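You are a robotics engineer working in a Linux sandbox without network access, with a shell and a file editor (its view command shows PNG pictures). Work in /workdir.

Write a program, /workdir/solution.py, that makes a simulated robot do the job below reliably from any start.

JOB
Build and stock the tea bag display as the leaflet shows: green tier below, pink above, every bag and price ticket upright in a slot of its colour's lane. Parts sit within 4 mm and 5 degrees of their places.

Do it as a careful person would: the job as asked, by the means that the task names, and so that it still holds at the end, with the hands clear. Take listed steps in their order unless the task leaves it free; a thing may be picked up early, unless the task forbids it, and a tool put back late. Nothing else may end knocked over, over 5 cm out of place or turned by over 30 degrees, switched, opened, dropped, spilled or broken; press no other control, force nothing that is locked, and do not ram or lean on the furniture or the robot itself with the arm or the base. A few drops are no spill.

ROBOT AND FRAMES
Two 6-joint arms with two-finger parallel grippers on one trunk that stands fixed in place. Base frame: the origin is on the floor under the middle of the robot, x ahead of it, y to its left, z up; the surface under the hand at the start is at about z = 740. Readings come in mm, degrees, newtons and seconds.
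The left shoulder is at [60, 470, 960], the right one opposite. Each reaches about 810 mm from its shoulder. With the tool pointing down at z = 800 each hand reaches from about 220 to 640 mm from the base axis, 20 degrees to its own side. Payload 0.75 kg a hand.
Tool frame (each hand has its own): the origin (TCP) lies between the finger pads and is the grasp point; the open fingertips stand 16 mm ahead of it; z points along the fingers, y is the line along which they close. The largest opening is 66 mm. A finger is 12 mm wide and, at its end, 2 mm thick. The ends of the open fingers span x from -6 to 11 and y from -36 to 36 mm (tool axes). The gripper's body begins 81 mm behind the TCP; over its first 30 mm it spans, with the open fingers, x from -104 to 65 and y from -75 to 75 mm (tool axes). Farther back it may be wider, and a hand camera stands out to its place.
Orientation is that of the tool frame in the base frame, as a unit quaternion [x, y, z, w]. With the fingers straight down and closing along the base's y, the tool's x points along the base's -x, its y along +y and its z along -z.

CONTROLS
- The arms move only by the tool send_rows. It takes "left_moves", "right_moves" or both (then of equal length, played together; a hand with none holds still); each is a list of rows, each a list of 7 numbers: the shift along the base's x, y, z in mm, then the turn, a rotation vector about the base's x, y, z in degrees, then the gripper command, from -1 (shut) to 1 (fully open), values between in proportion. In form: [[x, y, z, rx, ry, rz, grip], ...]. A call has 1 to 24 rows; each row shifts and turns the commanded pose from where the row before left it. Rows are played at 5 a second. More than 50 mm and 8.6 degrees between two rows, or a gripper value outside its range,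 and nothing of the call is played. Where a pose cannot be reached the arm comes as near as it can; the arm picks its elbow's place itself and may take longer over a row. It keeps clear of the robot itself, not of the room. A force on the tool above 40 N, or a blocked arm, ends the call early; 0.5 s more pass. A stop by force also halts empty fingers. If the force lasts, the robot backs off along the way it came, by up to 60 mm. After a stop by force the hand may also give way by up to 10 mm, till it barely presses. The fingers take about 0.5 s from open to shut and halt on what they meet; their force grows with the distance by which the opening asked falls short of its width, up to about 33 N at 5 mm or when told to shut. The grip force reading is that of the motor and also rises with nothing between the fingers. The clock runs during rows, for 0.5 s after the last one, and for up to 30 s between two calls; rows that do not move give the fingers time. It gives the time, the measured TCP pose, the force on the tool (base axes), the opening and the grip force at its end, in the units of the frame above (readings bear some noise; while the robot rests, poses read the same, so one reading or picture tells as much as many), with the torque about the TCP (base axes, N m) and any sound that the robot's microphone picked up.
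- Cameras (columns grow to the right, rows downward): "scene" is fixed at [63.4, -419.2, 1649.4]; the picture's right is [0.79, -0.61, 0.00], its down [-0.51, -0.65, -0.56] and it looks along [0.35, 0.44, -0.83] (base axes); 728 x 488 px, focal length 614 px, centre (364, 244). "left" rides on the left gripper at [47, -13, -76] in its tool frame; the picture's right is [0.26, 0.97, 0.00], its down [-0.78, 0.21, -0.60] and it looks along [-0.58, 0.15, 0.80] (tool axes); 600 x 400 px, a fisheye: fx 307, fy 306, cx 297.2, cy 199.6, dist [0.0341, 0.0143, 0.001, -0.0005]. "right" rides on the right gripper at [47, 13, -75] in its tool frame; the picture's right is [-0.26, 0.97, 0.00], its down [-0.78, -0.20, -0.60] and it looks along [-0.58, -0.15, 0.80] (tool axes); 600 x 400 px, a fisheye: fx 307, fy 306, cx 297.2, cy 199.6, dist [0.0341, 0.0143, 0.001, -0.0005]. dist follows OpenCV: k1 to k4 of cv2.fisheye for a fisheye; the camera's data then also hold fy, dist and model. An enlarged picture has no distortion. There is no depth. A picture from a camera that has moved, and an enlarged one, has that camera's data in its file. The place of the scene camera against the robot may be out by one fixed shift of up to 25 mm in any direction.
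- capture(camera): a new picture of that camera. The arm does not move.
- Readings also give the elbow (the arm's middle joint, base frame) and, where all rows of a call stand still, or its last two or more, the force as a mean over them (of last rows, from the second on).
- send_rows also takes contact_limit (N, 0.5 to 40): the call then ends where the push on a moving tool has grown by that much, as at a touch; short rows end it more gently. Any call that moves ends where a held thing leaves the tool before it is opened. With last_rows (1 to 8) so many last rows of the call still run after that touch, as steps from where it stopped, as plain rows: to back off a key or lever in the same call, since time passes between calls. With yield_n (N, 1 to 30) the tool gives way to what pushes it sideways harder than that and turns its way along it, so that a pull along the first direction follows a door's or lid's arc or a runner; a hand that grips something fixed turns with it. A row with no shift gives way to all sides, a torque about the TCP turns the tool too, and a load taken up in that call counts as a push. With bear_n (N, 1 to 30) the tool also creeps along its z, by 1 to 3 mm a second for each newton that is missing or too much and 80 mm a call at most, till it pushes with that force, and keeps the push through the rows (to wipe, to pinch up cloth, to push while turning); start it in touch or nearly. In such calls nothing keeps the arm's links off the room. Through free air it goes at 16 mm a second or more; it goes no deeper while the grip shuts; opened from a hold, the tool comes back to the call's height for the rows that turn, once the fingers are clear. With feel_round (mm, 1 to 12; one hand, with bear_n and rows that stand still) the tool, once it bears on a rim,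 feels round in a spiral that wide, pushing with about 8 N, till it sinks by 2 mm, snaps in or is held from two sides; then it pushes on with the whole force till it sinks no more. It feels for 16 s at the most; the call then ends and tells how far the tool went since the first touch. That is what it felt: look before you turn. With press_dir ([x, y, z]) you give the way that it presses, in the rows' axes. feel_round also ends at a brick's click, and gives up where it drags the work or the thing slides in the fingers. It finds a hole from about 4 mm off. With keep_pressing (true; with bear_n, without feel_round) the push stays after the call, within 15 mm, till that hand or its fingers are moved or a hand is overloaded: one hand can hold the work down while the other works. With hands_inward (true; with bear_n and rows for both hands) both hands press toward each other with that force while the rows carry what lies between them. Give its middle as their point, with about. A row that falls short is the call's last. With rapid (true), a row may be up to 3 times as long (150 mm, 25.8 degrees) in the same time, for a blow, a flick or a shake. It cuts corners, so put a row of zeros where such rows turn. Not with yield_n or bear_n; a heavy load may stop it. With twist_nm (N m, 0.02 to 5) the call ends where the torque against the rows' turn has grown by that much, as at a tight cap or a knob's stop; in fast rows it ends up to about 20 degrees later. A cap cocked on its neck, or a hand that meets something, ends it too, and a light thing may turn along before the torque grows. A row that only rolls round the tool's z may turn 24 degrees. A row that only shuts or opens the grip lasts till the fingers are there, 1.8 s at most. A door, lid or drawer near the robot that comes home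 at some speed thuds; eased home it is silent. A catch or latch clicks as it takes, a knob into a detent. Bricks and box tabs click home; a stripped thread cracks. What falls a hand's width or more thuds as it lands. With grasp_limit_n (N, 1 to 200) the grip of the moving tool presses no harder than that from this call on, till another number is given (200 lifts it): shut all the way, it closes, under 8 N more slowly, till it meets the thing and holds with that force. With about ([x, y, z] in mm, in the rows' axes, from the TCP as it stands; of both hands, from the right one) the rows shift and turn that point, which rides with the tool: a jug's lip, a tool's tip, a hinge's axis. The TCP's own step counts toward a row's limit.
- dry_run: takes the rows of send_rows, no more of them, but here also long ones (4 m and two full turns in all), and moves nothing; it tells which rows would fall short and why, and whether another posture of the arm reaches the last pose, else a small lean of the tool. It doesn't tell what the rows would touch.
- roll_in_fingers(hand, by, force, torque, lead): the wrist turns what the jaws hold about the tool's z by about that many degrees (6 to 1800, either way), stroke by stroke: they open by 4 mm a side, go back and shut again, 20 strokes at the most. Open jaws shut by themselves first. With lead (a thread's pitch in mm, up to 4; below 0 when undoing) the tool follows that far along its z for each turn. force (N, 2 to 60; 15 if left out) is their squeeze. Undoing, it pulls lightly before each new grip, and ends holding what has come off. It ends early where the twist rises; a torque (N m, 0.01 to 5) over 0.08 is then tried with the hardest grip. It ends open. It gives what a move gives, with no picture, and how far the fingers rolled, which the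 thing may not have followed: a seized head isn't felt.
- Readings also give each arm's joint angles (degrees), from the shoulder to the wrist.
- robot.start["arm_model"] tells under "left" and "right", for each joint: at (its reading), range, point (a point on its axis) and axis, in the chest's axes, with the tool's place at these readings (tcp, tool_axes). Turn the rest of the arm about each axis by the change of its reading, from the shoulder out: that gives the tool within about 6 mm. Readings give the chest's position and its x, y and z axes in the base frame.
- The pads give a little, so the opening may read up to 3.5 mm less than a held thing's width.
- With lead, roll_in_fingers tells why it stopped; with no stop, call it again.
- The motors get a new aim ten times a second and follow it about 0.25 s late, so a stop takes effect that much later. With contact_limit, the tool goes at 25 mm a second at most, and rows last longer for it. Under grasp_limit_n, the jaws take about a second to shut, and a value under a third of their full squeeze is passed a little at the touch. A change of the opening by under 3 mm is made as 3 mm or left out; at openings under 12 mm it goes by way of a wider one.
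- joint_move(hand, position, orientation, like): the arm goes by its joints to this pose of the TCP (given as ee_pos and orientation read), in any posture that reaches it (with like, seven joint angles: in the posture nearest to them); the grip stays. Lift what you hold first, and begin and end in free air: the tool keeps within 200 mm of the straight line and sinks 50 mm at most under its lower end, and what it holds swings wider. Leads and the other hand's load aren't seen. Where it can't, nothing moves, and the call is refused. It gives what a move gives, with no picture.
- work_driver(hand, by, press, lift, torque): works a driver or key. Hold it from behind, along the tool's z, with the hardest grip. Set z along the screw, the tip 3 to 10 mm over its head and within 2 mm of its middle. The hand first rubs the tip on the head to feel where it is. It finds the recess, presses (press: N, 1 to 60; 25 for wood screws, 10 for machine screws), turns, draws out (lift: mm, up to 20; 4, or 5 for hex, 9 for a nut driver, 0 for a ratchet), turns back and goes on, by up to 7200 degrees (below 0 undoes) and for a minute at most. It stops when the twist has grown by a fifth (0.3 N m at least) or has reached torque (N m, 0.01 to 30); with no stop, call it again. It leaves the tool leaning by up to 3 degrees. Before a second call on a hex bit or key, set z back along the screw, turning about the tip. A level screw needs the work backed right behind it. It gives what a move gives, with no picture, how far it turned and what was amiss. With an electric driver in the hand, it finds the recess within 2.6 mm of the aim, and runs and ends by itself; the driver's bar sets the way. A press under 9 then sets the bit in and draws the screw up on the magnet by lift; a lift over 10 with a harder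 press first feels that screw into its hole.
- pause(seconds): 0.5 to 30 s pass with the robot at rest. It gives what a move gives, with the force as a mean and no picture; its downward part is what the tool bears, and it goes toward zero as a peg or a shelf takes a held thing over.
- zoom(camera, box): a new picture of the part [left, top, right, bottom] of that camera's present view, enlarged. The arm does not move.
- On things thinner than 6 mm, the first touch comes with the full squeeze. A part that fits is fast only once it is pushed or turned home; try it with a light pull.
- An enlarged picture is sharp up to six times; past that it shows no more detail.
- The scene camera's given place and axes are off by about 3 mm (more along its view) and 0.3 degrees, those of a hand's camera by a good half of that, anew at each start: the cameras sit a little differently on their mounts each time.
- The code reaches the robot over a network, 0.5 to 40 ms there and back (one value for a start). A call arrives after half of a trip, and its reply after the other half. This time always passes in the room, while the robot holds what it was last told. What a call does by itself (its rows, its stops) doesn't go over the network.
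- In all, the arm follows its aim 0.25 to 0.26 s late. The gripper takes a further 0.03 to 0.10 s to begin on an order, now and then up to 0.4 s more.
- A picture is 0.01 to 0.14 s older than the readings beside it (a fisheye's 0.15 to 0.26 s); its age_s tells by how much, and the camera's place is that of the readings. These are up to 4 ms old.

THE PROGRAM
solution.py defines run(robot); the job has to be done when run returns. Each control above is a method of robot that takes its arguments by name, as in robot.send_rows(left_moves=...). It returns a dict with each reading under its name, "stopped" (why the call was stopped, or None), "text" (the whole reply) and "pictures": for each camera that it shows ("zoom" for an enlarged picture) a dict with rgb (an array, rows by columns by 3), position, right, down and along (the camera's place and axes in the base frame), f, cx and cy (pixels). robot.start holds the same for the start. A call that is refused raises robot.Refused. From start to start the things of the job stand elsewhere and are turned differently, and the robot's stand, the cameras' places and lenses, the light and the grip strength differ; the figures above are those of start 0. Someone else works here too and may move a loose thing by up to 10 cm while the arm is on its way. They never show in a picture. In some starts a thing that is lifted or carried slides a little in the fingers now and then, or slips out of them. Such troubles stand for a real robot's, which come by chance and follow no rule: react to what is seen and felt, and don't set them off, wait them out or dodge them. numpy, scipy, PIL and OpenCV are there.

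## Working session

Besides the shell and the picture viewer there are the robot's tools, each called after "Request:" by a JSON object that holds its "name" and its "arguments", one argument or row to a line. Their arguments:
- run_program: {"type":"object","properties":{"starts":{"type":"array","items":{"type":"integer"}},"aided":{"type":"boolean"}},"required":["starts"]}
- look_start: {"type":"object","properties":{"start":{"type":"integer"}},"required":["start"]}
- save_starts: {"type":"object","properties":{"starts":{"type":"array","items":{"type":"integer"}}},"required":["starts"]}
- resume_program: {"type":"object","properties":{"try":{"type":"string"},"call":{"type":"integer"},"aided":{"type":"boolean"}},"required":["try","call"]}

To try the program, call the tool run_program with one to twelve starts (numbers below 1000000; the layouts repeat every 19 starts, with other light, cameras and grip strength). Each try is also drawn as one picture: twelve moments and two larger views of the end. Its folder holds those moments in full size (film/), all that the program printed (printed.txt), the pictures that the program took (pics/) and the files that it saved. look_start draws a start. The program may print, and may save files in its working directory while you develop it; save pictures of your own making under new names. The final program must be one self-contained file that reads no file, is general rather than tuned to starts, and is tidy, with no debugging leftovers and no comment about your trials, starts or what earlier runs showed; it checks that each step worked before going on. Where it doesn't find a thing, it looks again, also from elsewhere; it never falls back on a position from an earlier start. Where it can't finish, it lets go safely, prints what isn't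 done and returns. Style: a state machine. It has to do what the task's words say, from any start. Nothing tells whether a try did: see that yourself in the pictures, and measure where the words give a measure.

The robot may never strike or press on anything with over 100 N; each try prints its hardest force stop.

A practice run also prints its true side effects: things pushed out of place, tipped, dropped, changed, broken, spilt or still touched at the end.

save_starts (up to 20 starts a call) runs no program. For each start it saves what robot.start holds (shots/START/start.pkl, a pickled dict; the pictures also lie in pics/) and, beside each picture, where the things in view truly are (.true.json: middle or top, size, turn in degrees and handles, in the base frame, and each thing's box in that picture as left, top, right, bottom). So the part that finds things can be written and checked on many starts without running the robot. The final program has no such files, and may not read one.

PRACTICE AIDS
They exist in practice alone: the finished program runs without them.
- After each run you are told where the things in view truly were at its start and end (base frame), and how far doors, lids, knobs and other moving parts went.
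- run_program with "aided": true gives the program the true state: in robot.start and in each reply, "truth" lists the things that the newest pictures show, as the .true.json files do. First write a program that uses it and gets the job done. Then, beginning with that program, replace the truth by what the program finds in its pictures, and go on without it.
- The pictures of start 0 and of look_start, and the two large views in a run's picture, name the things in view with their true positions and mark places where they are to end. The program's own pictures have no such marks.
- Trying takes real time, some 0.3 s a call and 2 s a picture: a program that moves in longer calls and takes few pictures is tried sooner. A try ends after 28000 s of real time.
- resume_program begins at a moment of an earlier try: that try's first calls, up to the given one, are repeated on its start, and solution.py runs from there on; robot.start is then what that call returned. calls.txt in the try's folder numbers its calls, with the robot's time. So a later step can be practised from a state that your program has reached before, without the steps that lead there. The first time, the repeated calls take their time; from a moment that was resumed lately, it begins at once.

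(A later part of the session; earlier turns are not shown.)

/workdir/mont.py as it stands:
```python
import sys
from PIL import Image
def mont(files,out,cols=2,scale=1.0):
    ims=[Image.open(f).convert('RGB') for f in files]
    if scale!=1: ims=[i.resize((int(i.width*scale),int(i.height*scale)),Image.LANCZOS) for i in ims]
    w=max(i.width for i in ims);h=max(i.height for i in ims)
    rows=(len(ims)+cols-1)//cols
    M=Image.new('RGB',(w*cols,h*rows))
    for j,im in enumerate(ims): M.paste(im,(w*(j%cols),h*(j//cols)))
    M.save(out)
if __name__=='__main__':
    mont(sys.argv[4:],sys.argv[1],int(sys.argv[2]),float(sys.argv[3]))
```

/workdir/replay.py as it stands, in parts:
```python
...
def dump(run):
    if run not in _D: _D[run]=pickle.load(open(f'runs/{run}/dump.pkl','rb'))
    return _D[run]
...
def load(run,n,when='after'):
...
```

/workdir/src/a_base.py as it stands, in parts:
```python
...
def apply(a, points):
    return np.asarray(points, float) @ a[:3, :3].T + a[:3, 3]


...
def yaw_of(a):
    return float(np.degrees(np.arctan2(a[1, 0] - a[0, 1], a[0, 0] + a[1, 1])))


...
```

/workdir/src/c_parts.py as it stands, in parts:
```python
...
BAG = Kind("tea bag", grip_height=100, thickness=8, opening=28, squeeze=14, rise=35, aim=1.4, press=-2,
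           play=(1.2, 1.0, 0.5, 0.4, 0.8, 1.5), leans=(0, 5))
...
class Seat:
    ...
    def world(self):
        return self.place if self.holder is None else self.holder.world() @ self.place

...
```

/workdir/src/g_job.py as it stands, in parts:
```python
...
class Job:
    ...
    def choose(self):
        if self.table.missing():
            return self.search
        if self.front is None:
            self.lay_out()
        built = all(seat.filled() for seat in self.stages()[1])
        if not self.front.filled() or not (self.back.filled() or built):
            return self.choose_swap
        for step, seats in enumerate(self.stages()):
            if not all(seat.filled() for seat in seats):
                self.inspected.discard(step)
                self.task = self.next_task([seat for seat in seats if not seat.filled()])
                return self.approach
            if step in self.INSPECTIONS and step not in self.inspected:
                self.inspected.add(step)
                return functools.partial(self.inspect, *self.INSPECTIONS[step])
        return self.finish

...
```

Request:
{"name": "run_program", "arguments": {
  "starts": [15,22,28,31,32,33,35,36,37,30,29,23],
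  "aided": true
}}

```text
start 15: the program ran to its end; ended at 971 s after 480 calls; force stops 0; side effects: none; picture: runs/019_start15/film.png
truly, at the start (base frame, mm): green rack tier middle [522.0, -110.0, 761.0], turned -91.0 degrees; pink rack tier middle [360.0, -104.0, 761.0], turned -87.0 degrees; yellow-tagged tea bag middle [348.0, 122.0, 799.0], turned -89.0 degrees; red-tagged tea bag middle [394.0, 123.0, 799.0], turned -89.0 degrees; blue-tagged tea bag middle [440.0, 124.0, 799.0], turned -89.0 degrees; blue-tagged tea bag middle [486.0, 124.0, 799.0], turned -89.0 degrees; yellow-tagged tea bag middle [532.0, 125.0, 799.0], turned -89.0 degrees; red-tagged tea bag middle [578.0, 126.0, 799.0], turned -89.0 degrees; red-tagged tea bag middle [316.0, -339.0, 799.0], turned -94.0 degrees; blue-tagged tea bag middle [362.0, -343.0, 799.0], turned -94.0 degrees; yellow-tagged tea bag middle [407.0, -346.0, 799.0], turned -94.0 degrees; red-tagged tea bag middle [453.0, -349.0, 799.0], turned -94.0 degrees; yellow-tagged tea bag middle [499.0, -353.0, 799.0], turned -94.0 degrees; blue-tagged tea bag middle [545.0, -356.0, 799.0], turned -94.0 degrees; rack post middle [544.0, -485.0, 815.0], turned -74.0 degrees; rack post middle [590.0, -472.0, 815.0], turned -74.0 degrees
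truly, at the end (base frame, mm): green rack tier middle [360.0, -96.0, 761.0], turned -89.0 degrees; pink rack tier middle [508.0, -100.0, 761.0], turned -89.0 degrees; yellow-tagged tea bag middle [348.0, 122.0, 799.0], turned -89.0 degrees; red-tagged tea bag middle [333.0, -13.0, 816.0], turned -89.0 degrees; blue-tagged tea bag middle [440.0, 124.0, 799.0], turned -89.0 degrees; blue-tagged tea bag middle [336.0, -179.0, 816.0], turned -89.0 degrees; yellow-tagged tea bag middle [336.0, -96.0, 816.0], turned -89.0 degrees; red-tagged tea bag middle [578.0, 126.0, 799.0], turned -89.0 degrees; red-tagged tea bag middle [385.0, -12.0, 816.0], turned -89.0 degrees; blue-tagged tea bag middle [361.0, -343.0, 799.0], turned -94.0 degrees; yellow-tagged tea bag middle [407.0, -346.0, 799.0], turned -94.0 degrees; red-tagged tea bag middle [453.0, -349.0, 799.0], turned -94.0 degrees; yellow-tagged tea bag middle [386.0, -95.0, 816.0], turned -89.0 degrees; blue-tagged tea bag middle [387.0, -179.0, 816.0], turned -89.0 degrees; rack post middle [307.0, 48.0, 829.0], turned -147.0 degrees; rack post middle [312.0, -241.0, 829.0], turned 73.0 degrees
Setback: the pink tier does not go in
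Setback: the pink tier does not go in
Setback: the pink tier does not go in
Setback: the pink tier does not go in
Setback: the pink tier does not go in
Setback: the pink tier does not go in
Setback: the pink tier does not go in
Setback: the pink tier does not go in
Setback: the pink tier does not go in
Setback: the pink tier does not go in
Setback: the pink tier does not go in
Setback: the pink tier does not go in
Setback: the pink tier does not go in
Not done: pink tier on the posts (0 of 1 in place); pink tier's bags (0 of 6 in place); price tickets (0 of 3 in place)

start 22: the program ran to its end; ended at 1192 s after 588 calls; force stops 0; side effects: none; picture: runs/019_start22/film.png
truly, at the start (base frame, mm): green rack tier middle [570.0, -67.0, 761.0], turned -89.0 degrees; pink rack tier middle [409.0, -41.0, 761.0], turned -92.0 degrees; yellow-tagged tea bag middle [391.0, 195.0, 799.0], turned -87.0 degrees; red-tagged tea bag middle [437.0, 198.0, 799.0], turned -87.0 degrees; blue-tagged tea bag middle [483.0, 200.0, 799.0], turned -87.0 degrees; blue-tagged tea bag middle [529.0, 203.0, 799.0], turned -87.0 degrees; yellow-tagged tea bag middle [575.0, 205.0, 799.0], turned -87.0 degrees; red-tagged tea bag middle [621.0, 208.0, 799.0], turned -87.0 degrees; red-tagged tea bag middle [375.0, -300.0, 799.0], turned -89.0 degrees; blue-tagged tea bag middle [421.0, -299.0, 799.0], turned -89.0 degrees; yellow-tagged tea bag middle [467.0, -297.0, 799.0], turned -89.0 degrees; red-tagged tea bag middle [513.0, -296.0, 799.0], turned -89.0 degrees; yellow-tagged tea bag middle [559.0, -295.0, 799.0], turned -89.0 degrees; blue-tagged tea bag middle [605.0, -294.0, 799.0], turned -89.0 degrees; rack post middle [592.0, -436.0, 815.0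], turned -98.0 degrees; rack post middle [640.0, -442.0, 815.0], turned -98.0 degrees
truly, at the end (base frame, mm): green rack tier middle [408.0, -29.0, 761.0], turned -90.0 degrees; pink rack tier middle [408.0, -29.0, 900.0], turned -89.0 degrees; yellow-tagged tea bag middle [383.0, -29.0, 816.0], turned -89.0 degrees; red-tagged tea bag middle [383.0, 52.0, 954.0], turned -90.0 degrees; blue-tagged tea bag middle [383.0, -112.0, 816.0], turned -90.0 degrees; blue-tagged tea bag middle [433.0, -112.0, 816.0], turned -90.0 degrees; yellow-tagged tea bag middle [435.0, -28.0, 816.0], turned -89.0 degrees; red-tagged tea bag middle [433.0, 53.0, 954.0], turned -90.0 degrees; red-tagged tea bag middle [383.0, 54.0, 816.0], turned -89.0 degrees; blue-tagged tea bag middle [383.0, -111.0, 954.0], turned -89.0 degrees; yellow-tagged tea bag middle [383.0, -29.0, 954.0], turned -89.0 degrees; red-tagged tea bag middle [433.0, 55.0, 816.0], turned -90.0 degrees; yellow-tagged tea bag middle [434.0, -28.0, 954.0], turned -89.0 degrees; blue-tagged tea bag middle [434.0, -112.0, 954.0], turned -90.0 degrees; rack post middle [457.0, 117.0, 829.0], turned 11.0 degrees; rack post middle [357.0, 116.0, 829.0], turned 70.0 degrees
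The display is built and stocked.

start 28: the program ran to its end; ended at 1060 s after 540 calls; force stops 0; side effects: none; picture: runs/019_start28/film.png
truly, at the start (base frame, mm): green rack tier middle [529.0, 71.0, 761.0], turned -90.0 degrees; pink rack tier middle [367.0, 70.0, 761.0], turned -85.0 degrees; yellow-tagged tea bag middle [381.0, 312.0, 799.0], turned -93.0 degrees; red-tagged tea bag middle [427.0, 309.0, 799.0], turned -93.0 degrees; blue-tagged tea bag middle [473.0, 307.0, 799.0], turned -93.0 degrees; blue-tagged tea bag middle [519.0, 304.0, 799.0], turned -93.0 degrees; yellow-tagged tea bag middle [565.0, 302.0, 799.0], turned -93.0 degrees; red-tagged tea bag middle [611.0, 299.0, 799.0], turned -93.0 degrees; red-tagged tea bag middle [327.0, -191.0, 799.0], turned -87.0 degrees; blue-tagged tea bag middle [373.0, -188.0, 799.0], turned -87.0 degrees; yellow-tagged tea bag middle [419.0, -186.0, 799.0], turned -87.0 degrees; red-tagged tea bag middle [465.0, -184.0, 799.0], turned -87.0 degrees; yellow-tagged tea bag middle [511.0, -182.0, 799.0], turned -87.0 degrees; blue-tagged tea bag middle [557.0, -179.0, 799.0], turned -87.0 degrees; rack post middle [431.0, -339.0, 815.0], turned -77.0 degrees; rack post middle [478.0, -329.0, 815.0], turned -77.0 degrees
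truly, at the end (base frame, mm): green rack tier middle [367.0, 39.0, 761.0], turned -90.0 degrees; pink rack tier middle [516.0, 57.0, 761.0], turned -90.0 degrees; yellow-tagged tea bag middle [381.0, 312.0, 799.0], turned -93.0 degrees; red-tagged tea bag middle [427.0, 309.0, 799.0], turned -93.0 degrees; blue-tagged tea bag middle [340.0, -43.0, 816.0], turned -90.0 degrees; blue-tagged tea bag middle [393.0, -44.0, 816.0], turned -90.0 degrees; yellow-tagged tea bag middle [565.0, 301.0, 799.0], turned -93.0 degrees; red-tagged tea bag middle [611.0, 299.0, 799.0], turned -93.0 degrees; red-tagged tea bag middle [393.0, 124.0, 816.0], turned -90.0 degrees; blue-tagged tea bag middle [373.0, -189.0, 799.0], turned -87.0 degrees; yellow-tagged tea bag middle [342.0, 39.0, 816.0], turned -91.0 degrees; red-tagged tea bag middle [343.0, 122.0, 816.0], turned -91.0 degrees; yellow-tagged tea bag middle [393.0, 39.0, 816.0], turned -90.0 degrees; blue-tagged tea bag middle [557.0, -179.0, 799.0], turned -87.0 degrees; rack post middle [318.0, 184.0, 829.0], turned 92.0 degrees; rack post middle [415.0, -107.0, 829.0], turned 29.0 degrees
Setback: the left arm was stopped: stopped in row 10 (left hand): the held thing left the tool; the commanded pose is now the measured one
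Setback: the pink tier does not go in
Setback: the pink tier does not go in
Setback: the pink tier does not go in
Setback: the pink tier does not go in
Setback: the pink tier does not go in
Setback: the pink tier does not go in
Setback: the pink tier does not go in
Setback: the pink tier does not go in
Setback: the pink tier does not go in
Setback: the pink tier does not go in
Setback: the pink tier does not go in
Setback: the pink tier does not go in
Not done: pink tier on the posts (0 of 1 in place); pink tier's bags (0 of 6 in place); price tickets (0 of 3 in place)

start 31: the program ran to its end; ended at 1126 s after 551 calls; force stops 0; side effects: none; picture: runs/019_start31/film.png
truly, at the start (base frame, mm): green rack tier middle [535.0, -50.0, 761.0], turned -90.0 degrees; pink rack tier middle [370.0, -50.0, 761.0], turned -90.0 degrees; yellow-tagged tea bag middle [310.0, 178.0, 799.0], turned -82.0 degrees; red-tagged tea bag middle [355.0, 185.0, 799.0], turned -82.0 degrees; blue-tagged tea bag middle [401.0, 192.0, 799.0], turned -82.0 degrees; blue-tagged tea bag middle [446.0, 198.0, 799.0], turned -82.0 degrees; yellow-tagged tea bag middle [492.0, 205.0, 799.0], turned -82.0 degrees; red-tagged tea bag middle [537.0, 212.0, 799.0], turned -82.0 degrees; red-tagged tea bag middle [312.0, -277.0, 799.0], turned -93.0 degrees; blue-tagged tea bag middle [358.0, -280.0, 799.0], turned -93.0 degrees; yellow-tagged tea bag middle [404.0, -282.0, 799.0], turned -93.0 degrees; red-tagged tea bag middle [450.0, -285.0, 799.0], turned -93.0 degrees; yellow-tagged tea bag middle [496.0, -288.0, 799.0], turned -93.0 degrees; blue-tagged tea bag middle [542.0, -291.0, 799.0], turned -93.0 degrees; rack post middle [372.0, -445.0, 815.0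], turned -50.0 degrees; rack post middle [409.0, -414.0, 815.0], turned -50.0 degrees
truly, at the end (base frame, mm): green rack tier middle [370.0, -41.0, 761.0], turned -90.0 degrees; pink rack tier middle [370.0, -41.0, 900.0], turned -89.0 degrees; yellow-tagged tea bag middle [347.0, -43.0, 816.0], turned -90.0 degrees; red-tagged tea bag middle [394.0, 42.0, 954.0], turned -89.0 degrees; blue-tagged tea bag middle [345.0, -124.0, 816.0], turned -90.0 degrees; blue-tagged tea bag middle [397.0, -124.0, 816.0], turned -89.0 degrees; yellow-tagged tea bag middle [395.0, -42.0, 816.0], turned -89.0 degrees; red-tagged tea bag middle [345.0, 42.0, 954.0], turned -90.0 degrees; red-tagged tea bag middle [343.0, 41.0, 816.0], turned -89.0 degrees; blue-tagged tea bag middle [396.0, -124.0, 954.0], turned -90.0 degrees; yellow-tagged tea bag middle [394.0, -40.0, 954.0], turned -89.0 degrees; red-tagged tea bag middle [394.0, 41.0, 816.0], turned -90.0 degrees; yellow-tagged tea bag middle [346.0, -42.0, 954.0], turned -89.0 degrees; blue-tagged tea bag middle [347.0, -124.0, 954.0], turned -89.0 degrees; rack post middle [421.0, -186.0, 829.0], turned 20.0 degrees; rack post middle [321.0, -186.0, 829.0], turned -19.0 degrees
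Setback: something holds up the left arm
The display is built and stocked.

start 32: the program ran to its end; ended at 1153 s after 577 calls; force stops 0; side effects: none; picture: runs/019_start32/film.png
truly, at the start (base frame, mm): green rack tier middle [547.0, 12.0, 761.0], turned -87.0 degrees; pink rack tier middle [374.0, 0.0, 761.0], turned -88.0 degrees; yellow-tagged tea bag middle [340.0, 247.0, 799.0], turned -87.0 degrees; red-tagged tea bag middle [386.0, 250.0, 799.0], turned -87.0 degrees; blue-tagged tea bag middle [432.0, 252.0, 799.0], turned -87.0 degrees; blue-tagged tea bag middle [478.0, 255.0, 799.0], turned -87.0 degrees; yellow-tagged tea bag middle [524.0, 258.0, 799.0], turned -87.0 degrees; red-tagged tea bag middle [570.0, 260.0, 799.0], turned -87.0 degrees; red-tagged tea bag middle [345.0, -253.0, 799.0], turned -84.0 degrees; blue-tagged tea bag middle [391.0, -248.0, 799.0], turned -84.0 degrees; yellow-tagged tea bag middle [437.0, -242.0, 799.0], turned -84.0 degrees; red-tagged tea bag middle [482.0, -237.0, 799.0], turned -84.0 degrees; yellow-tagged tea bag middle [528.0, -232.0, 799.0], turned -84.0 degrees; blue-tagged tea bag middle [574.0, -227.0, 799.0], turned -84.0 degrees; rack post middle [428.0, -372.0, 815.0], turned -119.0 degrees; rack post middle [470.0, -396.0, 815.0], turned -119.0 degrees
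truly, at the end (base frame, mm): green rack tier middle [373.0, 8.0, 761.0], turned -89.0 degrees; pink rack tier middle [373.0, 8.0, 900.0], turned -89.0 degrees; yellow-tagged tea bag middle [350.0, 8.0, 816.0], turned -89.0 degrees; red-tagged tea bag middle [346.0, 91.0, 954.0], turned -90.0 degrees; blue-tagged tea bag middle [351.0, -75.0, 816.0], turned -89.0 degrees; blue-tagged tea bag middle [400.0, -76.0, 816.0], turned -90.0 degrees; yellow-tagged tea bag middle [349.0, 8.0, 954.0], turned -89.0 degrees; red-tagged tea bag middle [398.0, 92.0, 954.0], turned -89.0 degrees; red-tagged tea bag middle [399.0, 93.0, 816.0], turned -90.0 degrees; blue-tagged tea bag middle [350.0, -74.0, 954.0], turned -89.0 degrees; yellow-tagged tea bag middle [399.0, 8.0, 816.0], turned -89.0 degrees; red-tagged tea bag middle [348.0, 94.0, 816.0], turned -89.0 degrees; yellow-tagged tea bag middle [398.0, 8.0, 954.0], turned -90.0 degrees; blue-tagged tea bag middle [399.0, -74.0, 954.0], turned -89.0 degrees; rack post middle [325.0, -137.0, 829.0], turned -88.0 degrees; rack post middle [322.0, 153.0, 829.0], turned 171.0 degrees
Setback: something holds up the right arm
Setback: something holds up the right arm
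The display is built and stocked.

start 33: the program ran to its end; ended at 1270 s after 636 calls; force stops 0; side effects: none; picture: runs/019_start33/film.png
truly, at the start (base frame, mm): green rack tier middle [574.0, 63.0, 761.0], turned -90.0 degrees; pink rack tier middle [413.0, 53.0, 761.0], turned -85.0 degrees; yellow-tagged tea bag middle [345.0, 295.0, 799.0], turned -90.0 degrees; red-tagged tea bag middle [391.0, 295.0, 799.0], turned -90.0 degrees; blue-tagged tea bag middle [437.0, 295.0, 799.0], turned -90.0 degrees; blue-tagged tea bag middle [483.0, 295.0, 799.0], turned -90.0 degrees; yellow-tagged tea bag middle [529.0, 295.0, 799.0], turned -90.0 degrees; red-tagged tea bag middle [575.0, 295.0, 799.0], turned -90.0 degrees; red-tagged tea bag middle [353.0, -199.0, 799.0], turned -90.0 degrees; blue-tagged tea bag middle [399.0, -199.0, 799.0], turned -90.0 degrees; yellow-tagged tea bag middle [445.0, -199.0, 799.0], turned -90.0 degrees; red-tagged tea bag middle [491.0, -198.0, 799.0], turned -90.0 degrees; yellow-tagged tea bag middle [537.0, -198.0, 799.0], turned -90.0 degrees; blue-tagged tea bag middle [583.0, -198.0, 799.0], turned -90.0 degrees; rack post middle [627.0, -313.0, 815.0], turned -122.0 degrees; rack post middle [668.0, -339.0, 815.0], turned -122.0 degrees
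truly, at the end (base frame, mm): green rack tier middle [411.0, 22.0, 761.0], turned -91.0 degrees; pink rack tier middle [411.0, 22.0, 900.0], turned -91.0 degrees; yellow-tagged tea bag middle [438.0, 22.0, 816.0], turned -91.0 degrees; red-tagged tea bag middle [388.0, 105.0, 954.0], turned -91.0 degrees; blue-tagged tea bag middle [386.0, -60.0, 816.0], turned -91.0 degrees; blue-tagged tea bag middle [436.0, -62.0, 816.0], turned -90.0 degrees; yellow-tagged tea bag middle [436.0, 22.0, 954.0], turned -91.0 degrees; red-tagged tea bag middle [437.0, 104.0, 954.0], turned -91.0 degrees; red-tagged tea bag middle [388.0, 107.0, 816.0], turned -91.0 degrees; blue-tagged tea bag middle [386.0, -60.0, 954.0], turned -91.0 degrees; yellow-tagged tea bag middle [385.0, 23.0, 954.0], turned -90.0 degrees; red-tagged tea bag middle [439.0, 105.0, 816.0], turned -91.0 degrees; yellow-tagged tea bag middle [388.0, 24.0, 816.0], turned -91.0 degrees; blue-tagged tea bag middle [436.0, -61.0, 954.0], turned -91.0 degrees; rack post middle [363.0, 168.0, 829.0], turned -30.0 degrees; rack post middle [459.0, -123.0, 829.0], turned -131.0 degrees
Setback: the left arm cannot reach
The display is built and stocked.

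start 35: the program ran to its end; ended at 974 s after 494 calls; force stops 0; side effects: none; picture: runs/019_start35/film.png
truly, at the start (base frame, mm): green rack tier middle [535.0, 3.0, 761.0], turned -91.0 degrees; pink rack tier middle [372.0, 0.0, 761.0], turned -86.0 degrees; yellow-tagged tea bag middle [365.0, 239.0, 799.0], turned -91.0 degrees; red-tagged tea bag middle [411.0, 237.0, 799.0], turned -91.0 degrees; blue-tagged tea bag middle [457.0, 236.0, 799.0], turned -91.0 degrees; blue-tagged tea bag middle [503.0, 235.0, 799.0], turned -91.0 degrees; yellow-tagged tea bag middle [549.0, 234.0, 799.0], turned -91.0 degrees; red-tagged tea bag middle [595.0, 233.0, 799.0], turned -91.0 degrees; red-tagged tea bag middle [328.0, -257.0, 799.0], turned -85.0 degrees; blue-tagged tea bag middle [374.0, -253.0, 799.0], turned -85.0 degrees; yellow-tagged tea bag middle [420.0, -249.0, 799.0], turned -85.0 degrees; red-tagged tea bag middle [466.0, -245.0, 799.0], turned -85.0 degrees; yellow-tagged tea bag middle [512.0, -241.0, 799.0], turned -85.0 degrees; blue-tagged tea bag middle [557.0, -237.0, 799.0], turned -85.0 degrees; rack post middle [498.0, -384.0, 815.0], turned -58.0 degrees; rack post middle [539.0, -358.0, 815.0], turned -58.0 degrees
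truly, at the end (base frame, mm): green rack tier middle [372.0, -7.0, 761.0], turned -90.0 degrees; pink rack tier middle [519.0, 11.0, 761.0], turned -90.0 degrees; yellow-tagged tea bag middle [346.0, -7.0, 816.0], turned -90.0 degrees; red-tagged tea bag middle [411.0, 238.0, 799.0], turned -91.0 degrees; blue-tagged tea bag middle [347.0, -90.0, 816.0], turned -90.0 degrees; blue-tagged tea bag middle [397.0, -92.0, 816.0], turned -90.0 degrees; yellow-tagged tea bag middle [397.0, -8.0, 816.0], turned -90.0 degrees; red-tagged tea bag middle [595.0, 233.0, 799.0], turned -91.0 degrees; red-tagged tea bag middle [397.0, 76.0, 816.0], turned -90.0 degrees; blue-tagged tea bag middle [373.0, -253.0, 799.0], turned -85.0 degrees; yellow-tagged tea bag middle [418.0, -249.0, 799.0], turned -85.0 degrees; red-tagged tea bag middle [347.0, 77.0, 816.0], turned -90.0 degrees; yellow-tagged tea bag middle [510.0, -241.0, 799.0], turned -85.0 degrees; blue-tagged tea bag middle [556.0, -237.0, 799.0], turned -85.0 degrees; rack post middle [421.0, -153.0, 829.0], turned 20.0 degrees; rack post middle [321.0, -151.0, 829.0], turned 42.0 degrees
Setback: the pink tier does not go in
Setback: the pink tier does not go in
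Setback: the pink tier does not go in
Setback: the pink tier does not go in
Setback: the pink tier does not go in
Setback: the pink tier does not go in
Setback: the pink tier does not go in
Setback: the pink tier does not go in
Setback: the pink tier does not go in
Setback: the pink tier does not go in
Setback: the pink tier does not go in
Setback: the pink tier does not go in
Setback: the pink tier does not go in
Not done: pink tier on the posts (0 of 1 in place); pink tier's bags (0 of 6 in place); price tickets (0 of 3 in place)

start 36: the program ran to its end; ended at 1246 s after 617 calls; force stops 0; side effects: none; picture: runs/019_start36/film.png
truly, at the start (base frame, mm): green rack tier middle [535.0, 100.0, 761.0], turned -90.0 degrees; pink rack tier middle [349.0, 103.0, 761.0], turned -91.0 degrees; yellow-tagged tea bag middle [347.0, 347.0, 799.0], turned -88.0 degrees; red-tagged tea bag middle [393.0, 349.0, 799.0], turned -88.0 degrees; blue-tagged tea bag middle [439.0, 350.0, 799.0], turned -88.0 degrees; blue-tagged tea bag middle [485.0, 351.0, 799.0], turned -88.0 degrees; yellow-tagged tea bag middle [531.0, 352.0, 799.0], turned -88.0 degrees; red-tagged tea bag middle [577.0, 354.0, 799.0], turned -88.0 degrees; red-tagged tea bag middle [359.0, -125.0, 799.0], turned -91.0 degrees; blue-tagged tea bag middle [405.0, -126.0, 799.0], turned -91.0 degrees; yellow-tagged tea bag middle [451.0, -126.0, 799.0], turned -91.0 degrees; red-tagged tea bag middle [497.0, -126.0, 799.0], turned -91.0 degrees; yellow-tagged tea bag middle [543.0, -127.0, 799.0], turned -91.0 degrees; blue-tagged tea bag middle [589.0, -127.0, 799.0], turned -91.0 degrees; rack post middle [382.0, -219.0, 815.0], turned -116.0 degrees; rack post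 middle [425.0, -240.0, 815.0], turned -116.0 degrees
truly, at the end (base frame, mm): green rack tier middle [348.0, 95.0, 761.0], turned -90.0 degrees; pink rack tier middle [348.0, 95.0, 900.0], turned -90.0 degrees; yellow-tagged tea bag middle [373.0, 96.0, 954.0], turned -90.0 degrees; red-tagged tea bag middle [372.0, 177.0, 954.0], turned -90.0 degrees; blue-tagged tea bag middle [323.0, 12.0, 816.0], turned -90.0 degrees; blue-tagged tea bag middle [323.0, 11.0, 954.0], turned -90.0 degrees; yellow-tagged tea bag middle [321.0, 95.0, 954.0], turned -90.0 degrees; red-tagged tea bag middle [373.0, 177.0, 816.0], turned -90.0 degrees; red-tagged tea bag middle [323.0, 179.0, 954.0], turned -90.0 degrees; blue-tagged tea bag middle [374.0, 11.0, 816.0], turned -90.0 degrees; yellow-tagged tea bag middle [324.0, 96.0, 816.0], turned -90.0 degrees; red-tagged tea bag middle [323.0, 177.0, 816.0], turned -90.0 degrees; blue-tagged tea bag middle [372.0, 11.0, 954.0], turned -90.0 degrees; rack post middle [298.0, 239.0, 829.0], turned 130.0 degrees; rack post middle [298.0, -50.0, 829.0], turned -89.0 degrees; rack post middle [399.0, -50.0, 829.0], turned -151.0 degrees
The display is built and stocked.

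start 37: the program ran to its end; ended at 932 s after 470 calls; force stops 0; side effects: none; picture: runs/019_start37/film.png
truly, at the start (base frame, mm): green rack tier middle [539.0, -73.0, 761.0], turned -97.0 degrees; pink rack tier middle [357.0, -78.0, 761.0], turned -90.0 degrees; yellow-tagged tea bag middle [332.0, 208.0, 799.0], turned -88.0 degrees; red-tagged tea bag middle [378.0, 210.0, 799.0], turned -88.0 degrees; blue-tagged tea bag middle [424.0, 211.0, 799.0], turned -88.0 degrees; blue-tagged tea bag middle [470.0, 213.0, 799.0], turned -88.0 degrees; yellow-tagged tea bag middle [516.0, 214.0, 799.0], turned -88.0 degrees; red-tagged tea bag middle [562.0, 215.0, 799.0], turned -88.0 degrees; red-tagged tea bag middle [338.0, -313.0, 799.0], turned -89.0 degrees; blue-tagged tea bag middle [384.0, -312.0, 799.0], turned -89.0 degrees; yellow-tagged tea bag middle [430.0, -311.0, 799.0], turned -89.0 degrees; red-tagged tea bag middle [476.0, -309.0, 799.0], turned -89.0 degrees; yellow-tagged tea bag middle [522.0, -308.0, 799.0], turned -89.0 degrees; blue-tagged tea bag middle [568.0, -307.0, 799.0], turned -89.0 degrees; rack post middle [521.0, -437.0, 815.0], turned -115.0 degrees; rack post middle [564.0, -458.0, 815.0], turned -115.0 degrees
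truly, at the end (base frame, mm): green rack tier middle [361.0, -9.0, 761.0], turned -90.0 degrees; pink rack tier middle [508.0, -9.0, 761.0], turned -90.0 degrees; yellow-tagged tea bag middle [336.0, -9.0, 816.0], turned -90.0 degrees; red-tagged tea bag middle [378.0, 210.0, 799.0], turned -88.0 degrees; blue-tagged tea bag middle [337.0, -94.0, 816.0], turned -90.0 degrees; blue-tagged tea bag middle [387.0, -92.0, 816.0], turned -90.0 degrees; yellow-tagged tea bag middle [388.0, -10.0, 816.0], turned -90.0 degrees; red-tagged tea bag middle [562.0, 215.0, 799.0], turned -88.0 degrees; red-tagged tea bag middle [336.0, 74.0, 816.0], turned -90.0 degrees; blue-tagged tea bag middle [384.0, -312.0, 799.0], turned -88.0 degrees; yellow-tagged tea bag middle [430.0, -311.0, 799.0], turned -88.0 degrees; red-tagged tea bag middle [386.0, 74.0, 816.0], turned -90.0 degrees; yellow-tagged tea bag middle [522.0, -308.0, 799.0], turned -88.0 degrees; blue-tagged tea bag middle [568.0, -307.0, 799.0], turned -89.0 degrees; rack post middle [411.0, 136.0, 829.0], turned 41.0 degrees; rack post middle [312.0, 136.0, 830.0], turned 83.0 degrees
Setback: the pink tier does not go in
Setback: the pink tier does not go in
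Setback: the pink tier does not go in
Setback: the pink tier does not go in
Setback: the pink tier does not go in
Setback: the pink tier does not go in
Setback: the pink tier does not go in
Setback: the pink tier does not go in
Setback: the pink tier does not go in
Setback: the pink tier does not go in
Setback: the pink tier does not go in
Setback: the pink tier does not go in
Setback: the pink tier does not go in
Not done: pink tier on the posts (0 of 1 in place); pink tier's bags (0 of 6 in place); price tickets (0 of 3 in place)

start 30: the program ran to its end; ended at 1272 s after 650 calls; force stops 0; side effects: none; picture: runs/019_start30/film.png
truly, at the start (base frame, mm): green rack tier middle [535.0, 40.0, 761.0], turned -85.0 degrees; pink rack tier middle [360.0, 28.0, 761.0], turned -94.0 degrees; yellow-tagged tea bag middle [328.0, 301.0, 799.0], turned -92.0 degrees; red-tagged tea bag middle [373.0, 299.0, 799.0], turned -92.0 degrees; blue-tagged tea bag middle [419.0, 297.0, 799.0], turned -92.0 degrees; blue-tagged tea bag middle [465.0, 295.0, 799.0], turned -92.0 degrees; yellow-tagged tea bag middle [511.0, 293.0, 799.0], turned -92.0 degrees; red-tagged tea bag middle [557.0, 292.0, 799.0], turned -92.0 degrees; red-tagged tea bag middle [298.0, -208.0, 799.0], turned -91.0 degrees; blue-tagged tea bag middle [344.0, -209.0, 799.0], turned -91.0 degrees; yellow-tagged tea bag middle [390.0, -210.0, 799.0], turned -91.0 degrees; red-tagged tea bag middle [436.0, -211.0, 799.0], turned -91.0 degrees; yellow-tagged tea bag middle [482.0, -212.0, 799.0], turned -91.0 degrees; blue-tagged tea bag middle [528.0, -213.0, 799.0], turned -91.0 degrees; rack post middle [494.0, -314.0, 815.0], turned -95.0 degrees; rack post middle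 [542.0, -318.0, 815.0], turned -95.0 degrees
truly, at the end (base frame, mm): green rack tier middle [362.0, 9.0, 761.0], turned -90.0 degrees; pink rack tier middle [361.0, 9.0, 900.0], turned -90.0 degrees; yellow-tagged tea bag middle [336.0, 8.0, 954.0], turned -90.0 degrees; red-tagged tea bag middle [335.0, 90.0, 954.0], turned -90.0 degrees; blue-tagged tea bag middle [336.0, -73.0, 816.0], turned -90.0 degrees; blue-tagged tea bag middle [386.0, -73.0, 816.0], turned -90.0 degrees; yellow-tagged tea bag middle [385.0, 6.0, 955.0], turned -89.0 degrees; red-tagged tea bag middle [388.0, 94.0, 964.0], turned -92.0 degrees; red-tagged tea bag middle [336.0, 94.0, 816.0], turned -90.0 degrees; blue-tagged tea bag middle [388.0, -72.0, 954.0], turned -90.0 degrees; yellow-tagged tea bag middle [386.0, 10.0, 816.0], turned -90.0 degrees; yellow-tagged tea bag middle [337.0, 10.0, 816.0], turned -90.0 degrees; blue-tagged tea bag middle [337.0, -74.0, 954.0], turned -89.0 degrees; rack post middle [311.0, 154.0, 829.0], turned 91.0 degrees; rack post middle [412.0, -136.0, 829.0], turned 28.0 degrees; rack post middle [312.0, -136.0, 829.0], turned -51.0 degrees
Setback: the right arm was stopped: stopped in row 7 (right hand): the held thing left the tool; the commanded pose is now the measured one
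Setback: the left arm was stopped: stopped in row 8 (left hand): the held thing left the tool; the commanded pose is now the measured one
Setback: the pink tier is not where it was
Setback: the yellow price ticket is not where it was
Setback: the fingers missed the yellow price ticket
Setback: the yellow price ticket is not where it was
Setback: the yellow price ticket is not where it was
Setback: the fingers missed the yellow price ticket
Setback: the fingers missed the yellow price ticket
Setback: the fingers missed the yellow price ticket
Setback: the fingers missed the yellow price ticket
Setback: the fingers missed the yellow price ticket
Setback: the fingers missed the yellow price ticket
Not done: pink tier's bags (5 of 6 in place); price tickets (2 of 3 in place)

start 29: the program ran to its end; ended at 294 s after 156 calls; force stops 0; side effects: none; picture: runs/019_start29/film.png
truly, at the start (base frame, mm): green rack tier middle [584.0, -42.0, 761.0], turned -87.0 degrees; pink rack tier middle [424.0, -49.0, 761.0], turned -90.0 degrees; yellow-tagged tea bag middle [384.0, 187.0, 799.0], turned -87.0 degrees; red-tagged tea bag middle [429.0, 190.0, 799.0], turned -87.0 degrees; blue-tagged tea bag middle [475.0, 192.0, 799.0], turned -87.0 degrees; blue-tagged tea bag middle [521.0, 194.0, 799.0], turned -87.0 degrees; yellow-tagged tea bag middle [567.0, 196.0, 799.0], turned -87.0 degrees; red-tagged tea bag middle [613.0, 198.0, 799.0], turned -87.0 degrees; red-tagged tea bag middle [377.0, -308.0, 799.0], turned -89.0 degrees; blue-tagged tea bag middle [423.0, -307.0, 799.0], turned -89.0 degrees; yellow-tagged tea bag middle [468.0, -306.0, 799.0], turned -89.0 degrees; red-tagged tea bag middle [514.0, -304.0, 799.0], turned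 -89.0 degrees; yellow-tagged tea bag middle [560.0, -303.0, 799.0], turned -89.0 degrees; blue-tagged tea bag middle [606.0, -302.0, 799.0], turned -89.0 degrees; rack post middle [547.0, -413.0, 815.0], turned -114.0 degrees; rack post middle [591.0, -433.0, 815.0], turned -114.0 degrees
truly, at the end (base frame, mm): green rack tier middle [425.0, -37.0, 761.0], turned -90.0 degrees; pink rack tier middle [567.0, -29.0, 761.0], turned -90.0 degrees; yellow-tagged tea bag middle [384.0, 187.0, 799.0], turned -87.0 degrees; red-tagged tea bag middle [429.0, 190.0, 799.0], turned -87.0 degrees; blue-tagged tea bag middle [475.0, 192.0, 799.0], turned -87.0 degrees; blue-tagged tea bag middle [520.0, 290.0, 794.0], turned -88.0 degrees; yellow-tagged tea bag middle [567.0, 196.0, 799.0], turned -87.0 degrees; red-tagged tea bag middle [613.0, 198.0, 799.0], turned -87.0 degrees; red-tagged tea bag middle [377.0, -308.0, 799.0], turned -89.0 degrees; blue-tagged tea bag middle [423.0, -307.0, 799.0], turned -89.0 degrees; yellow-tagged tea bag middle [468.0, -306.0, 799.0], turned -89.0 degrees; red-tagged tea bag middle [514.0, -304.0, 799.0], turned -89.0 degrees; yellow-tagged tea bag middle [560.0, -303.0, 799.0], turned -89.0 degrees; blue-tagged tea bag middle [606.0, -302.0, 799.0], turned -89.0 degrees; rack post middle [547.0, -413.0, 815.0], turned -114.0 degrees; rack post middle [591.0, -433.0, 815.0], turned -114.0 degrees
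Setback: the left arm cannot reach
Setback: the left arm cannot reach
Setback: the left arm cannot reach
Setback: the left arm cannot reach
Setback: the left arm cannot reach
Setback: the left arm cannot reach
Setback: the left arm cannot reach
Setback: the left arm cannot reach
Setback: the left arm cannot reach
Setback: the left arm cannot reach
Setback: the left arm cannot reach
Setback: the left arm cannot reach
Setback: the left arm cannot reach
Not done: green tier's bags (0 of 6 in place); posts (0 of 4 in place); pink tier on the posts (0 of 1 in place); pink tier's bags (0 of 6 in place); price tickets (0 of 3 in place)

start 23: the program ran to its end; ended at 1098 s after 540 calls; force stops 0; side effects: none; picture: runs/019_start23/film.png
truly, at the start (base frame, mm): green rack tier middle [535.0, -50.0, 761.0], turned -90.0 degrees; pink rack tier middle [376.0, -46.0, 761.0], turned -90.0 degrees; yellow-tagged tea bag middle [324.0, 211.0, 799.0], turned -97.0 degrees; red-tagged tea bag middle [370.0, 205.0, 799.0], turned -97.0 degrees; blue-tagged tea bag middle [416.0, 200.0, 799.0], turned -97.0 degrees; blue-tagged tea bag middle [461.0, 195.0, 799.0], turned -97.0 degrees; yellow-tagged tea bag middle [507.0, 189.0, 799.0], turned -97.0 degrees; red-tagged tea bag middle [553.0, 184.0, 799.0], turned -97.0 degrees; red-tagged tea bag middle [309.0, -273.0, 799.0], turned -91.0 degrees; blue-tagged tea bag middle [355.0, -273.0, 799.0], turned -91.0 degrees; yellow-tagged tea bag middle [401.0, -274.0, 799.0], turned -91.0 degrees; red-tagged tea bag middle [447.0, -275.0, 799.0], turned -91.0 degrees; yellow-tagged tea bag middle [493.0, -276.0, 799.0], turned -91.0 degrees; blue-tagged tea bag middle [539.0, -277.0, 799.0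], turned -91.0 degrees; rack post middle [369.0, -384.0, 815.0], turned -112.0 degrees; rack post middle [414.0, -402.0, 815.0], turned -112.0 degrees
truly, at the end (base frame, mm): green rack tier middle [376.0, -22.0, 761.0], turned -90.0 degrees; pink rack tier middle [377.0, -22.0, 900.0], turned -90.0 degrees; yellow-tagged tea bag middle [403.0, -23.0, 816.0], turned -90.0 degrees; red-tagged tea bag middle [353.0, 60.0, 954.0], turned -91.0 degrees; blue-tagged tea bag middle [351.0, -106.0, 816.0], turned -90.0 degrees; blue-tagged tea bag middle [401.0, -105.0, 816.0], turned -90.0 degrees; yellow-tagged tea bag middle [352.0, -22.0, 816.0], turned -90.0 degrees; red-tagged tea bag middle [403.0, 60.0, 954.0], turned -90.0 degrees; red-tagged tea bag middle [353.0, 61.0, 816.0], turned -91.0 degrees; blue-tagged tea bag middle [401.0, -105.0, 954.0], turned -90.0 degrees; yellow-tagged tea bag middle [403.0, -22.0, 954.0], turned -90.0 degrees; red-tagged tea bag middle [401.0, 61.0, 816.0], turned -90.0 degrees; yellow-tagged tea bag middle [353.0, -20.0, 954.0], turned -90.0 degrees; blue-tagged tea bag middle [352.0, -103.0, 954.0], turned -90.0 degrees; rack post middle [326.0, -167.0, 829.0], turned -90.0 degrees; rack post middle [327.0, 123.0, 829.0], turned 170.0 degrees
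The display is built and stocked.
```

```bash
cd /workdir
for s in 35; do n=$(grep -n "TASK.*pink tier" runs/019_start$s/log.txt | tail -1 | cut -d: -f1); sed -n "$n,$((n+34))p" runs/019_start$s/log.txt | sed 's/  */ /g; s/\[ /[/g' | cut -c1-190; done; for s in 15 28 37; do grep "TASK.*pink tier" runs/019_start$s/log.txt | tail -1 | cut -c1-170; done
```

```text
TASK right pink tier from [509.8 0.6 740. ] to [364.4 -1.3 879. ] Grip(tilt=28, camera_above=True, offset=0) cost 3.8 t=663.3
 move c330 l by [-94.1 471.5 203.4] off [-1.3 0.3 0.8 0. -0. 0.1] f [4.7 2.3 4. ] o 65.5 
 move c333 r by [241.9 500.4 -309.2] off [0.1 -1.1 -1.3 -0. 0.2 -0.2] f [-11.4 -10.3 2.1] o 44.6 
 look 64 c334 0.3s hand [-0.5 -0.2 1. 0.1 0. 0.1] all [312 392] part [258 312] seat [2. 0.8 -0. 0. 0. -0.1] 
 grasp c334
 move c335 r by [0.5 1.3 -31.8] off [-1.1 0.8 -1.4 -0.2 0. -0.1] f [-5.1 -4.4 2.4] o 44.6 
 opening 29.8 27.8
 lift c336
 move c337 r by [0. -0. 32.] off [-2. -0.8 -8.2 -0.3 0.6 0.3] f [9.3 9. -6.2] o 29.8 
 look 65 c338 0.3s hand [0. -0. -0.1 0. 0. -0.1] all [213 316] part [210 295] inhand [0.1 -1.7 1.1 0.2 0.4 -0. ] sd [0.1 0.2 0.3] BAD green tier[3 21]
 carry c338
 move c341 r by [-153.1 -2.2 148.3] off [1.2 -1.2 -3. -0.3 0.2 0. ] f [7.4 8.3 -1.5] o 29.8 
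 align c341
 look 66 c342 0.4s hand [0. 0. -0. 0.1 -0. -0. ] all [208 252] part [208 252] inhand [0.1 -1.7 1.1 0.2 0.4 -0. ] sd [0.1 0.2 0.3] 
 move c343 r by [-1.5 1.2 -6.5] off [-0.2 0.2 -2.5 -0.4 0.3 0.1] f [0.7 0. 1.9] o 29.8 
 insert c343
 move c344 r by [0.2 -0.2 -12. ] off [0.3 4.1 8.5 1.2 -0.1 -0.4] f [4.6 3.4 9.6] o 29.8 
 move c345 r by [-0.3 -4.1 -12. ] off [2.5 3.6 11.9 1.6 -0.3 -0.5] f [1.6 1.3 11.2] o 29.8 
 unjam c345
 move c346 r by [-2.5 -3.6 16.1] off [-2. -0.9 -1.6 -0.5 0.3 -0.4] f [-0.1 -1.7 -4.9] o 29.8 
 align c346
 look 67 c347 0.4s hand [0. 0. 0. 0.1 0. -0. ] all [196 252] part [196 252] inhand [0. -1.5 1.2 -1. 0.9 -0.1] sd [0.1 0.2 0.3] 
 move c348 r by [2. 0.7 -8.5] off [0.5 -1.3 0.7 -0.4 0. -0. ] f [3.7 5.8 -2.2] o 29.8 
 move c349 r by [-0.5 1.3 -0.7] off [0.4 -1.5 0.2 -0.4 0.2 0. ] f [5.5 7.5 -0.6] o 29.8 
 move c350 r by [-0.4 1.5 -0.2] off [-0.5 -1. 0.2 -0.2 0.2 0.4] f [4.1 4. -1.6] o 29.8 
 insert c350
 move c351 r by [0.5 1. -12. ] off [0.4 1.7 6.2 0.7 -0.3 0. ] f [1.2 -0.5 5.4] o 29.8 
 move c352 r by [-0.4 -1.7 -12. ] off [1.5 4.7 11.9 1.9 -0.5 -0.3] f [3.8 3.6 10.3] o 29.8 
 unjam c352
 move c353 r by [-1.5 -4.7 15.8] off [-1.3 0.3 -3.1 -0.1 0.5 0.1] f [-0.1 -0.3 -6.4] o 29.8 
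 align c353
 look 68 c354 0.4s hand [0. 0. -0. 0.1 -0. -0.1] all [185 247] part [185 247] inhand [0.1 -1.2 1.6 -2.7 1.2 -0.1] sd [0.1 0.2 0.3] 
 move c355 r by [1.3 1. -7.2] off [-0. -0.6 0.2 -0.3 0.1 -0. ] f [4.9 7.2 -2.3] o 29.8 
 insert c355
 move c356 r by [0. 0.6 -12. ] off [2.8 1.4 5.9 0.9 0.1 -0.5] f [2.6 3.6 7.5] o 29.8 
TASK right pink tier from [503.2 -96.8 740. ] to [358.8 -98.6 879. ] Grip(tilt=15, camera_above=True, offset=0) cost 3.0 t=661.3
TASK left pink tier from [509.4  44.7 740. ] to [363.5  39.7 879. ] Grip(tilt=22, camera_above=True, offset=0) cost 3.1 t=771.4
TASK right pink tier from [502.6  -6.6 740. ] to [354.9  -8.1 879. ] Grip(tilt=28, camera_above=True, offset=0) cost 3.6 t=620.0
```

```bash
cd /workdir; cat > /tmp/a.py <<'E'
from replay import *
for run in sorted(os.path.basename(p) for p in glob.glob('runs/01[89]*')):
    D=dump(run); T=dict(D.get('truth',[])); k=0
    for n,L in enumerate(D['looks']):
        if L['state'] in('approach','lift','align') and L['names'][L['part']]=='pink tier' and n>45 and k<3:
            job,arm,part=load(run,n); t=job.table; k+=1
            tr={x['name'].split()[0]:x for x in T[L['call']] if 'tier' in x['name']}
            if k==1: print(run[2:].replace('_start','s'),arm.side[0],end=' ')
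            if len(tr)<2: print('-',end=' '); continue
            e=[np.r_[tr[c]['centre']-apply(b.world(),b.hull.middle),tr[c]['yaw']+90-yaw_of(b.world())] for c,b in(('pink',t.pink),('green',t.green))]
            print(L['state'][:2],n,(e[0]-e[1]).round(1),end=' ')
    if k: print('JAM' if 'unjam' in ''.join(open(f'runs/{run}/log.txt').read().split('pink tier from')[-1].split('TASK')[0]) else '')
E
./py /tmp/a.py | sed 's/  */ /g; s/\[ /[/g';  R=runs; python3 mont.py /tmp/m.png 3 0.8 $R/019_start35/L064.jpg $R/019_start35/L065.jpg $R/019_start35/L066.jpg
```

```text
8s10 r ap 64 [0.4 1.4 0. -0.6] li 65 [0. 1. 1.3 -0.2] al 66 [0.4 1.2 1.4 0. ] 
8s11 l ap 61 [0.6 1.5 0. -0.3] li 62 [0.8 1.5 1.4 -0.4] al 63 [1.2 0.7 1.2 0.1] 
8s14 l ap 69 [0.1 0.5 0. 0.1] li 70 [0.7 0.2 -0.4 0.1] al 71 [0.2 0.1 0.9 0. ] 
8s15 r ap 64 [0.2 1.7 0. 0.6] li 65 [0.8 1.7 0.7 -0. ] 
8s4 r ap 65 [0.7 1.4 0. -0.6] li 66 [0.2 1.4 0.6 -0.6] al 67 [0.1 0.1 1.5 -0.2] 
8s6 r ap 61 [0.5 0. 0. -0.1] li 62 [-0.3 -0.3 0.5 0.2] al 63 [0.9 -0.5 1.5 0.1] 
8s7 l ap 73 [-0.8 0.6 0. -0.5] li 74 [-0.8 0.2 0.1 -0.2] al 75 [-0.3 0.1 0.8 -0.1] 
8s8 l ap 71 [0.4 -2.7 0. 0.3] li 72 [0.6 -2.7 0.8 0.4] al 73 [-0. -1.3 0.8 -0.1] 
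9s15 r ap 64 [-11.7 -1.9 0. -0.3] li 65 [-11.4 -2. 0.5 -0.4] al 66 [-12.2 -3.7 0.5 -0.1] JAM
9s22 r ap 75 [0.5 0.6 0. 0.2] li 76 [-0.1 0.5 1.3 0.1] al 77 [0. 0.6 1.7 0.1] 
9s23 r ap 64 [-0.5 -1.1 0. -0.1] li 65 [-0.4 -0.9 0.4 -0. ] al 66 [0.7 0.4 0.5 -0.2] 
9s28 l ap 72 [-10.4 -4. 0. -0.7] li 73 [-10.6 -3.9 0.1 -0.6] al 74 [-10.8 -4.1 0.6 -0.9] JAM
9s30 l ap 63 [-10.4 -2.1 0. -0.6] ap 65 [23.3 57.4 -0. -0.3] ap 67 [-12.2 0.9 -0. -0.2] JAM
9s31 r ap 66 [-0.2 -0.4 0. -0. ] li 67 [-0.2 -0.7 0.5 0.5] al 68 [-0.1 -0.4 0.5 0.8] 
9s32 r ap 66 [-9.8 4.6 0. -0.6] li 67 [-9.1 4.2 1. -0.3] al 68 [-8. 1.8 1.1 -0. ] JAM
9s33 l ap 82 [-9. -0.9 0. -0.2] li 83 [-8.4 -1.5 0.6 0.3] al 84 [-6.9 -1.6 1.4 0.1] JAM
9s35 r ap 64 [-11.3 -2.2 0. 0. ] li 65 [-11.1 -2.2 0.5 -0.4] al 66 [-11.4 -0.8 1.5 0. ] JAM
9s36 l ap 73 [-9.9 0.2 0. -0.7] li 74 [-6.3 2.8 -0.3 0. ] al 75 [-5.6 1.6 1.1 -0.7] 
9s37 r ap 60 [-10.5 -1.6 0. -0.3] li 61 [-11.8 -2.2 0.2 -0.6] al 62 [-10.9 -1.9 1.2 -0.5] JAM
```

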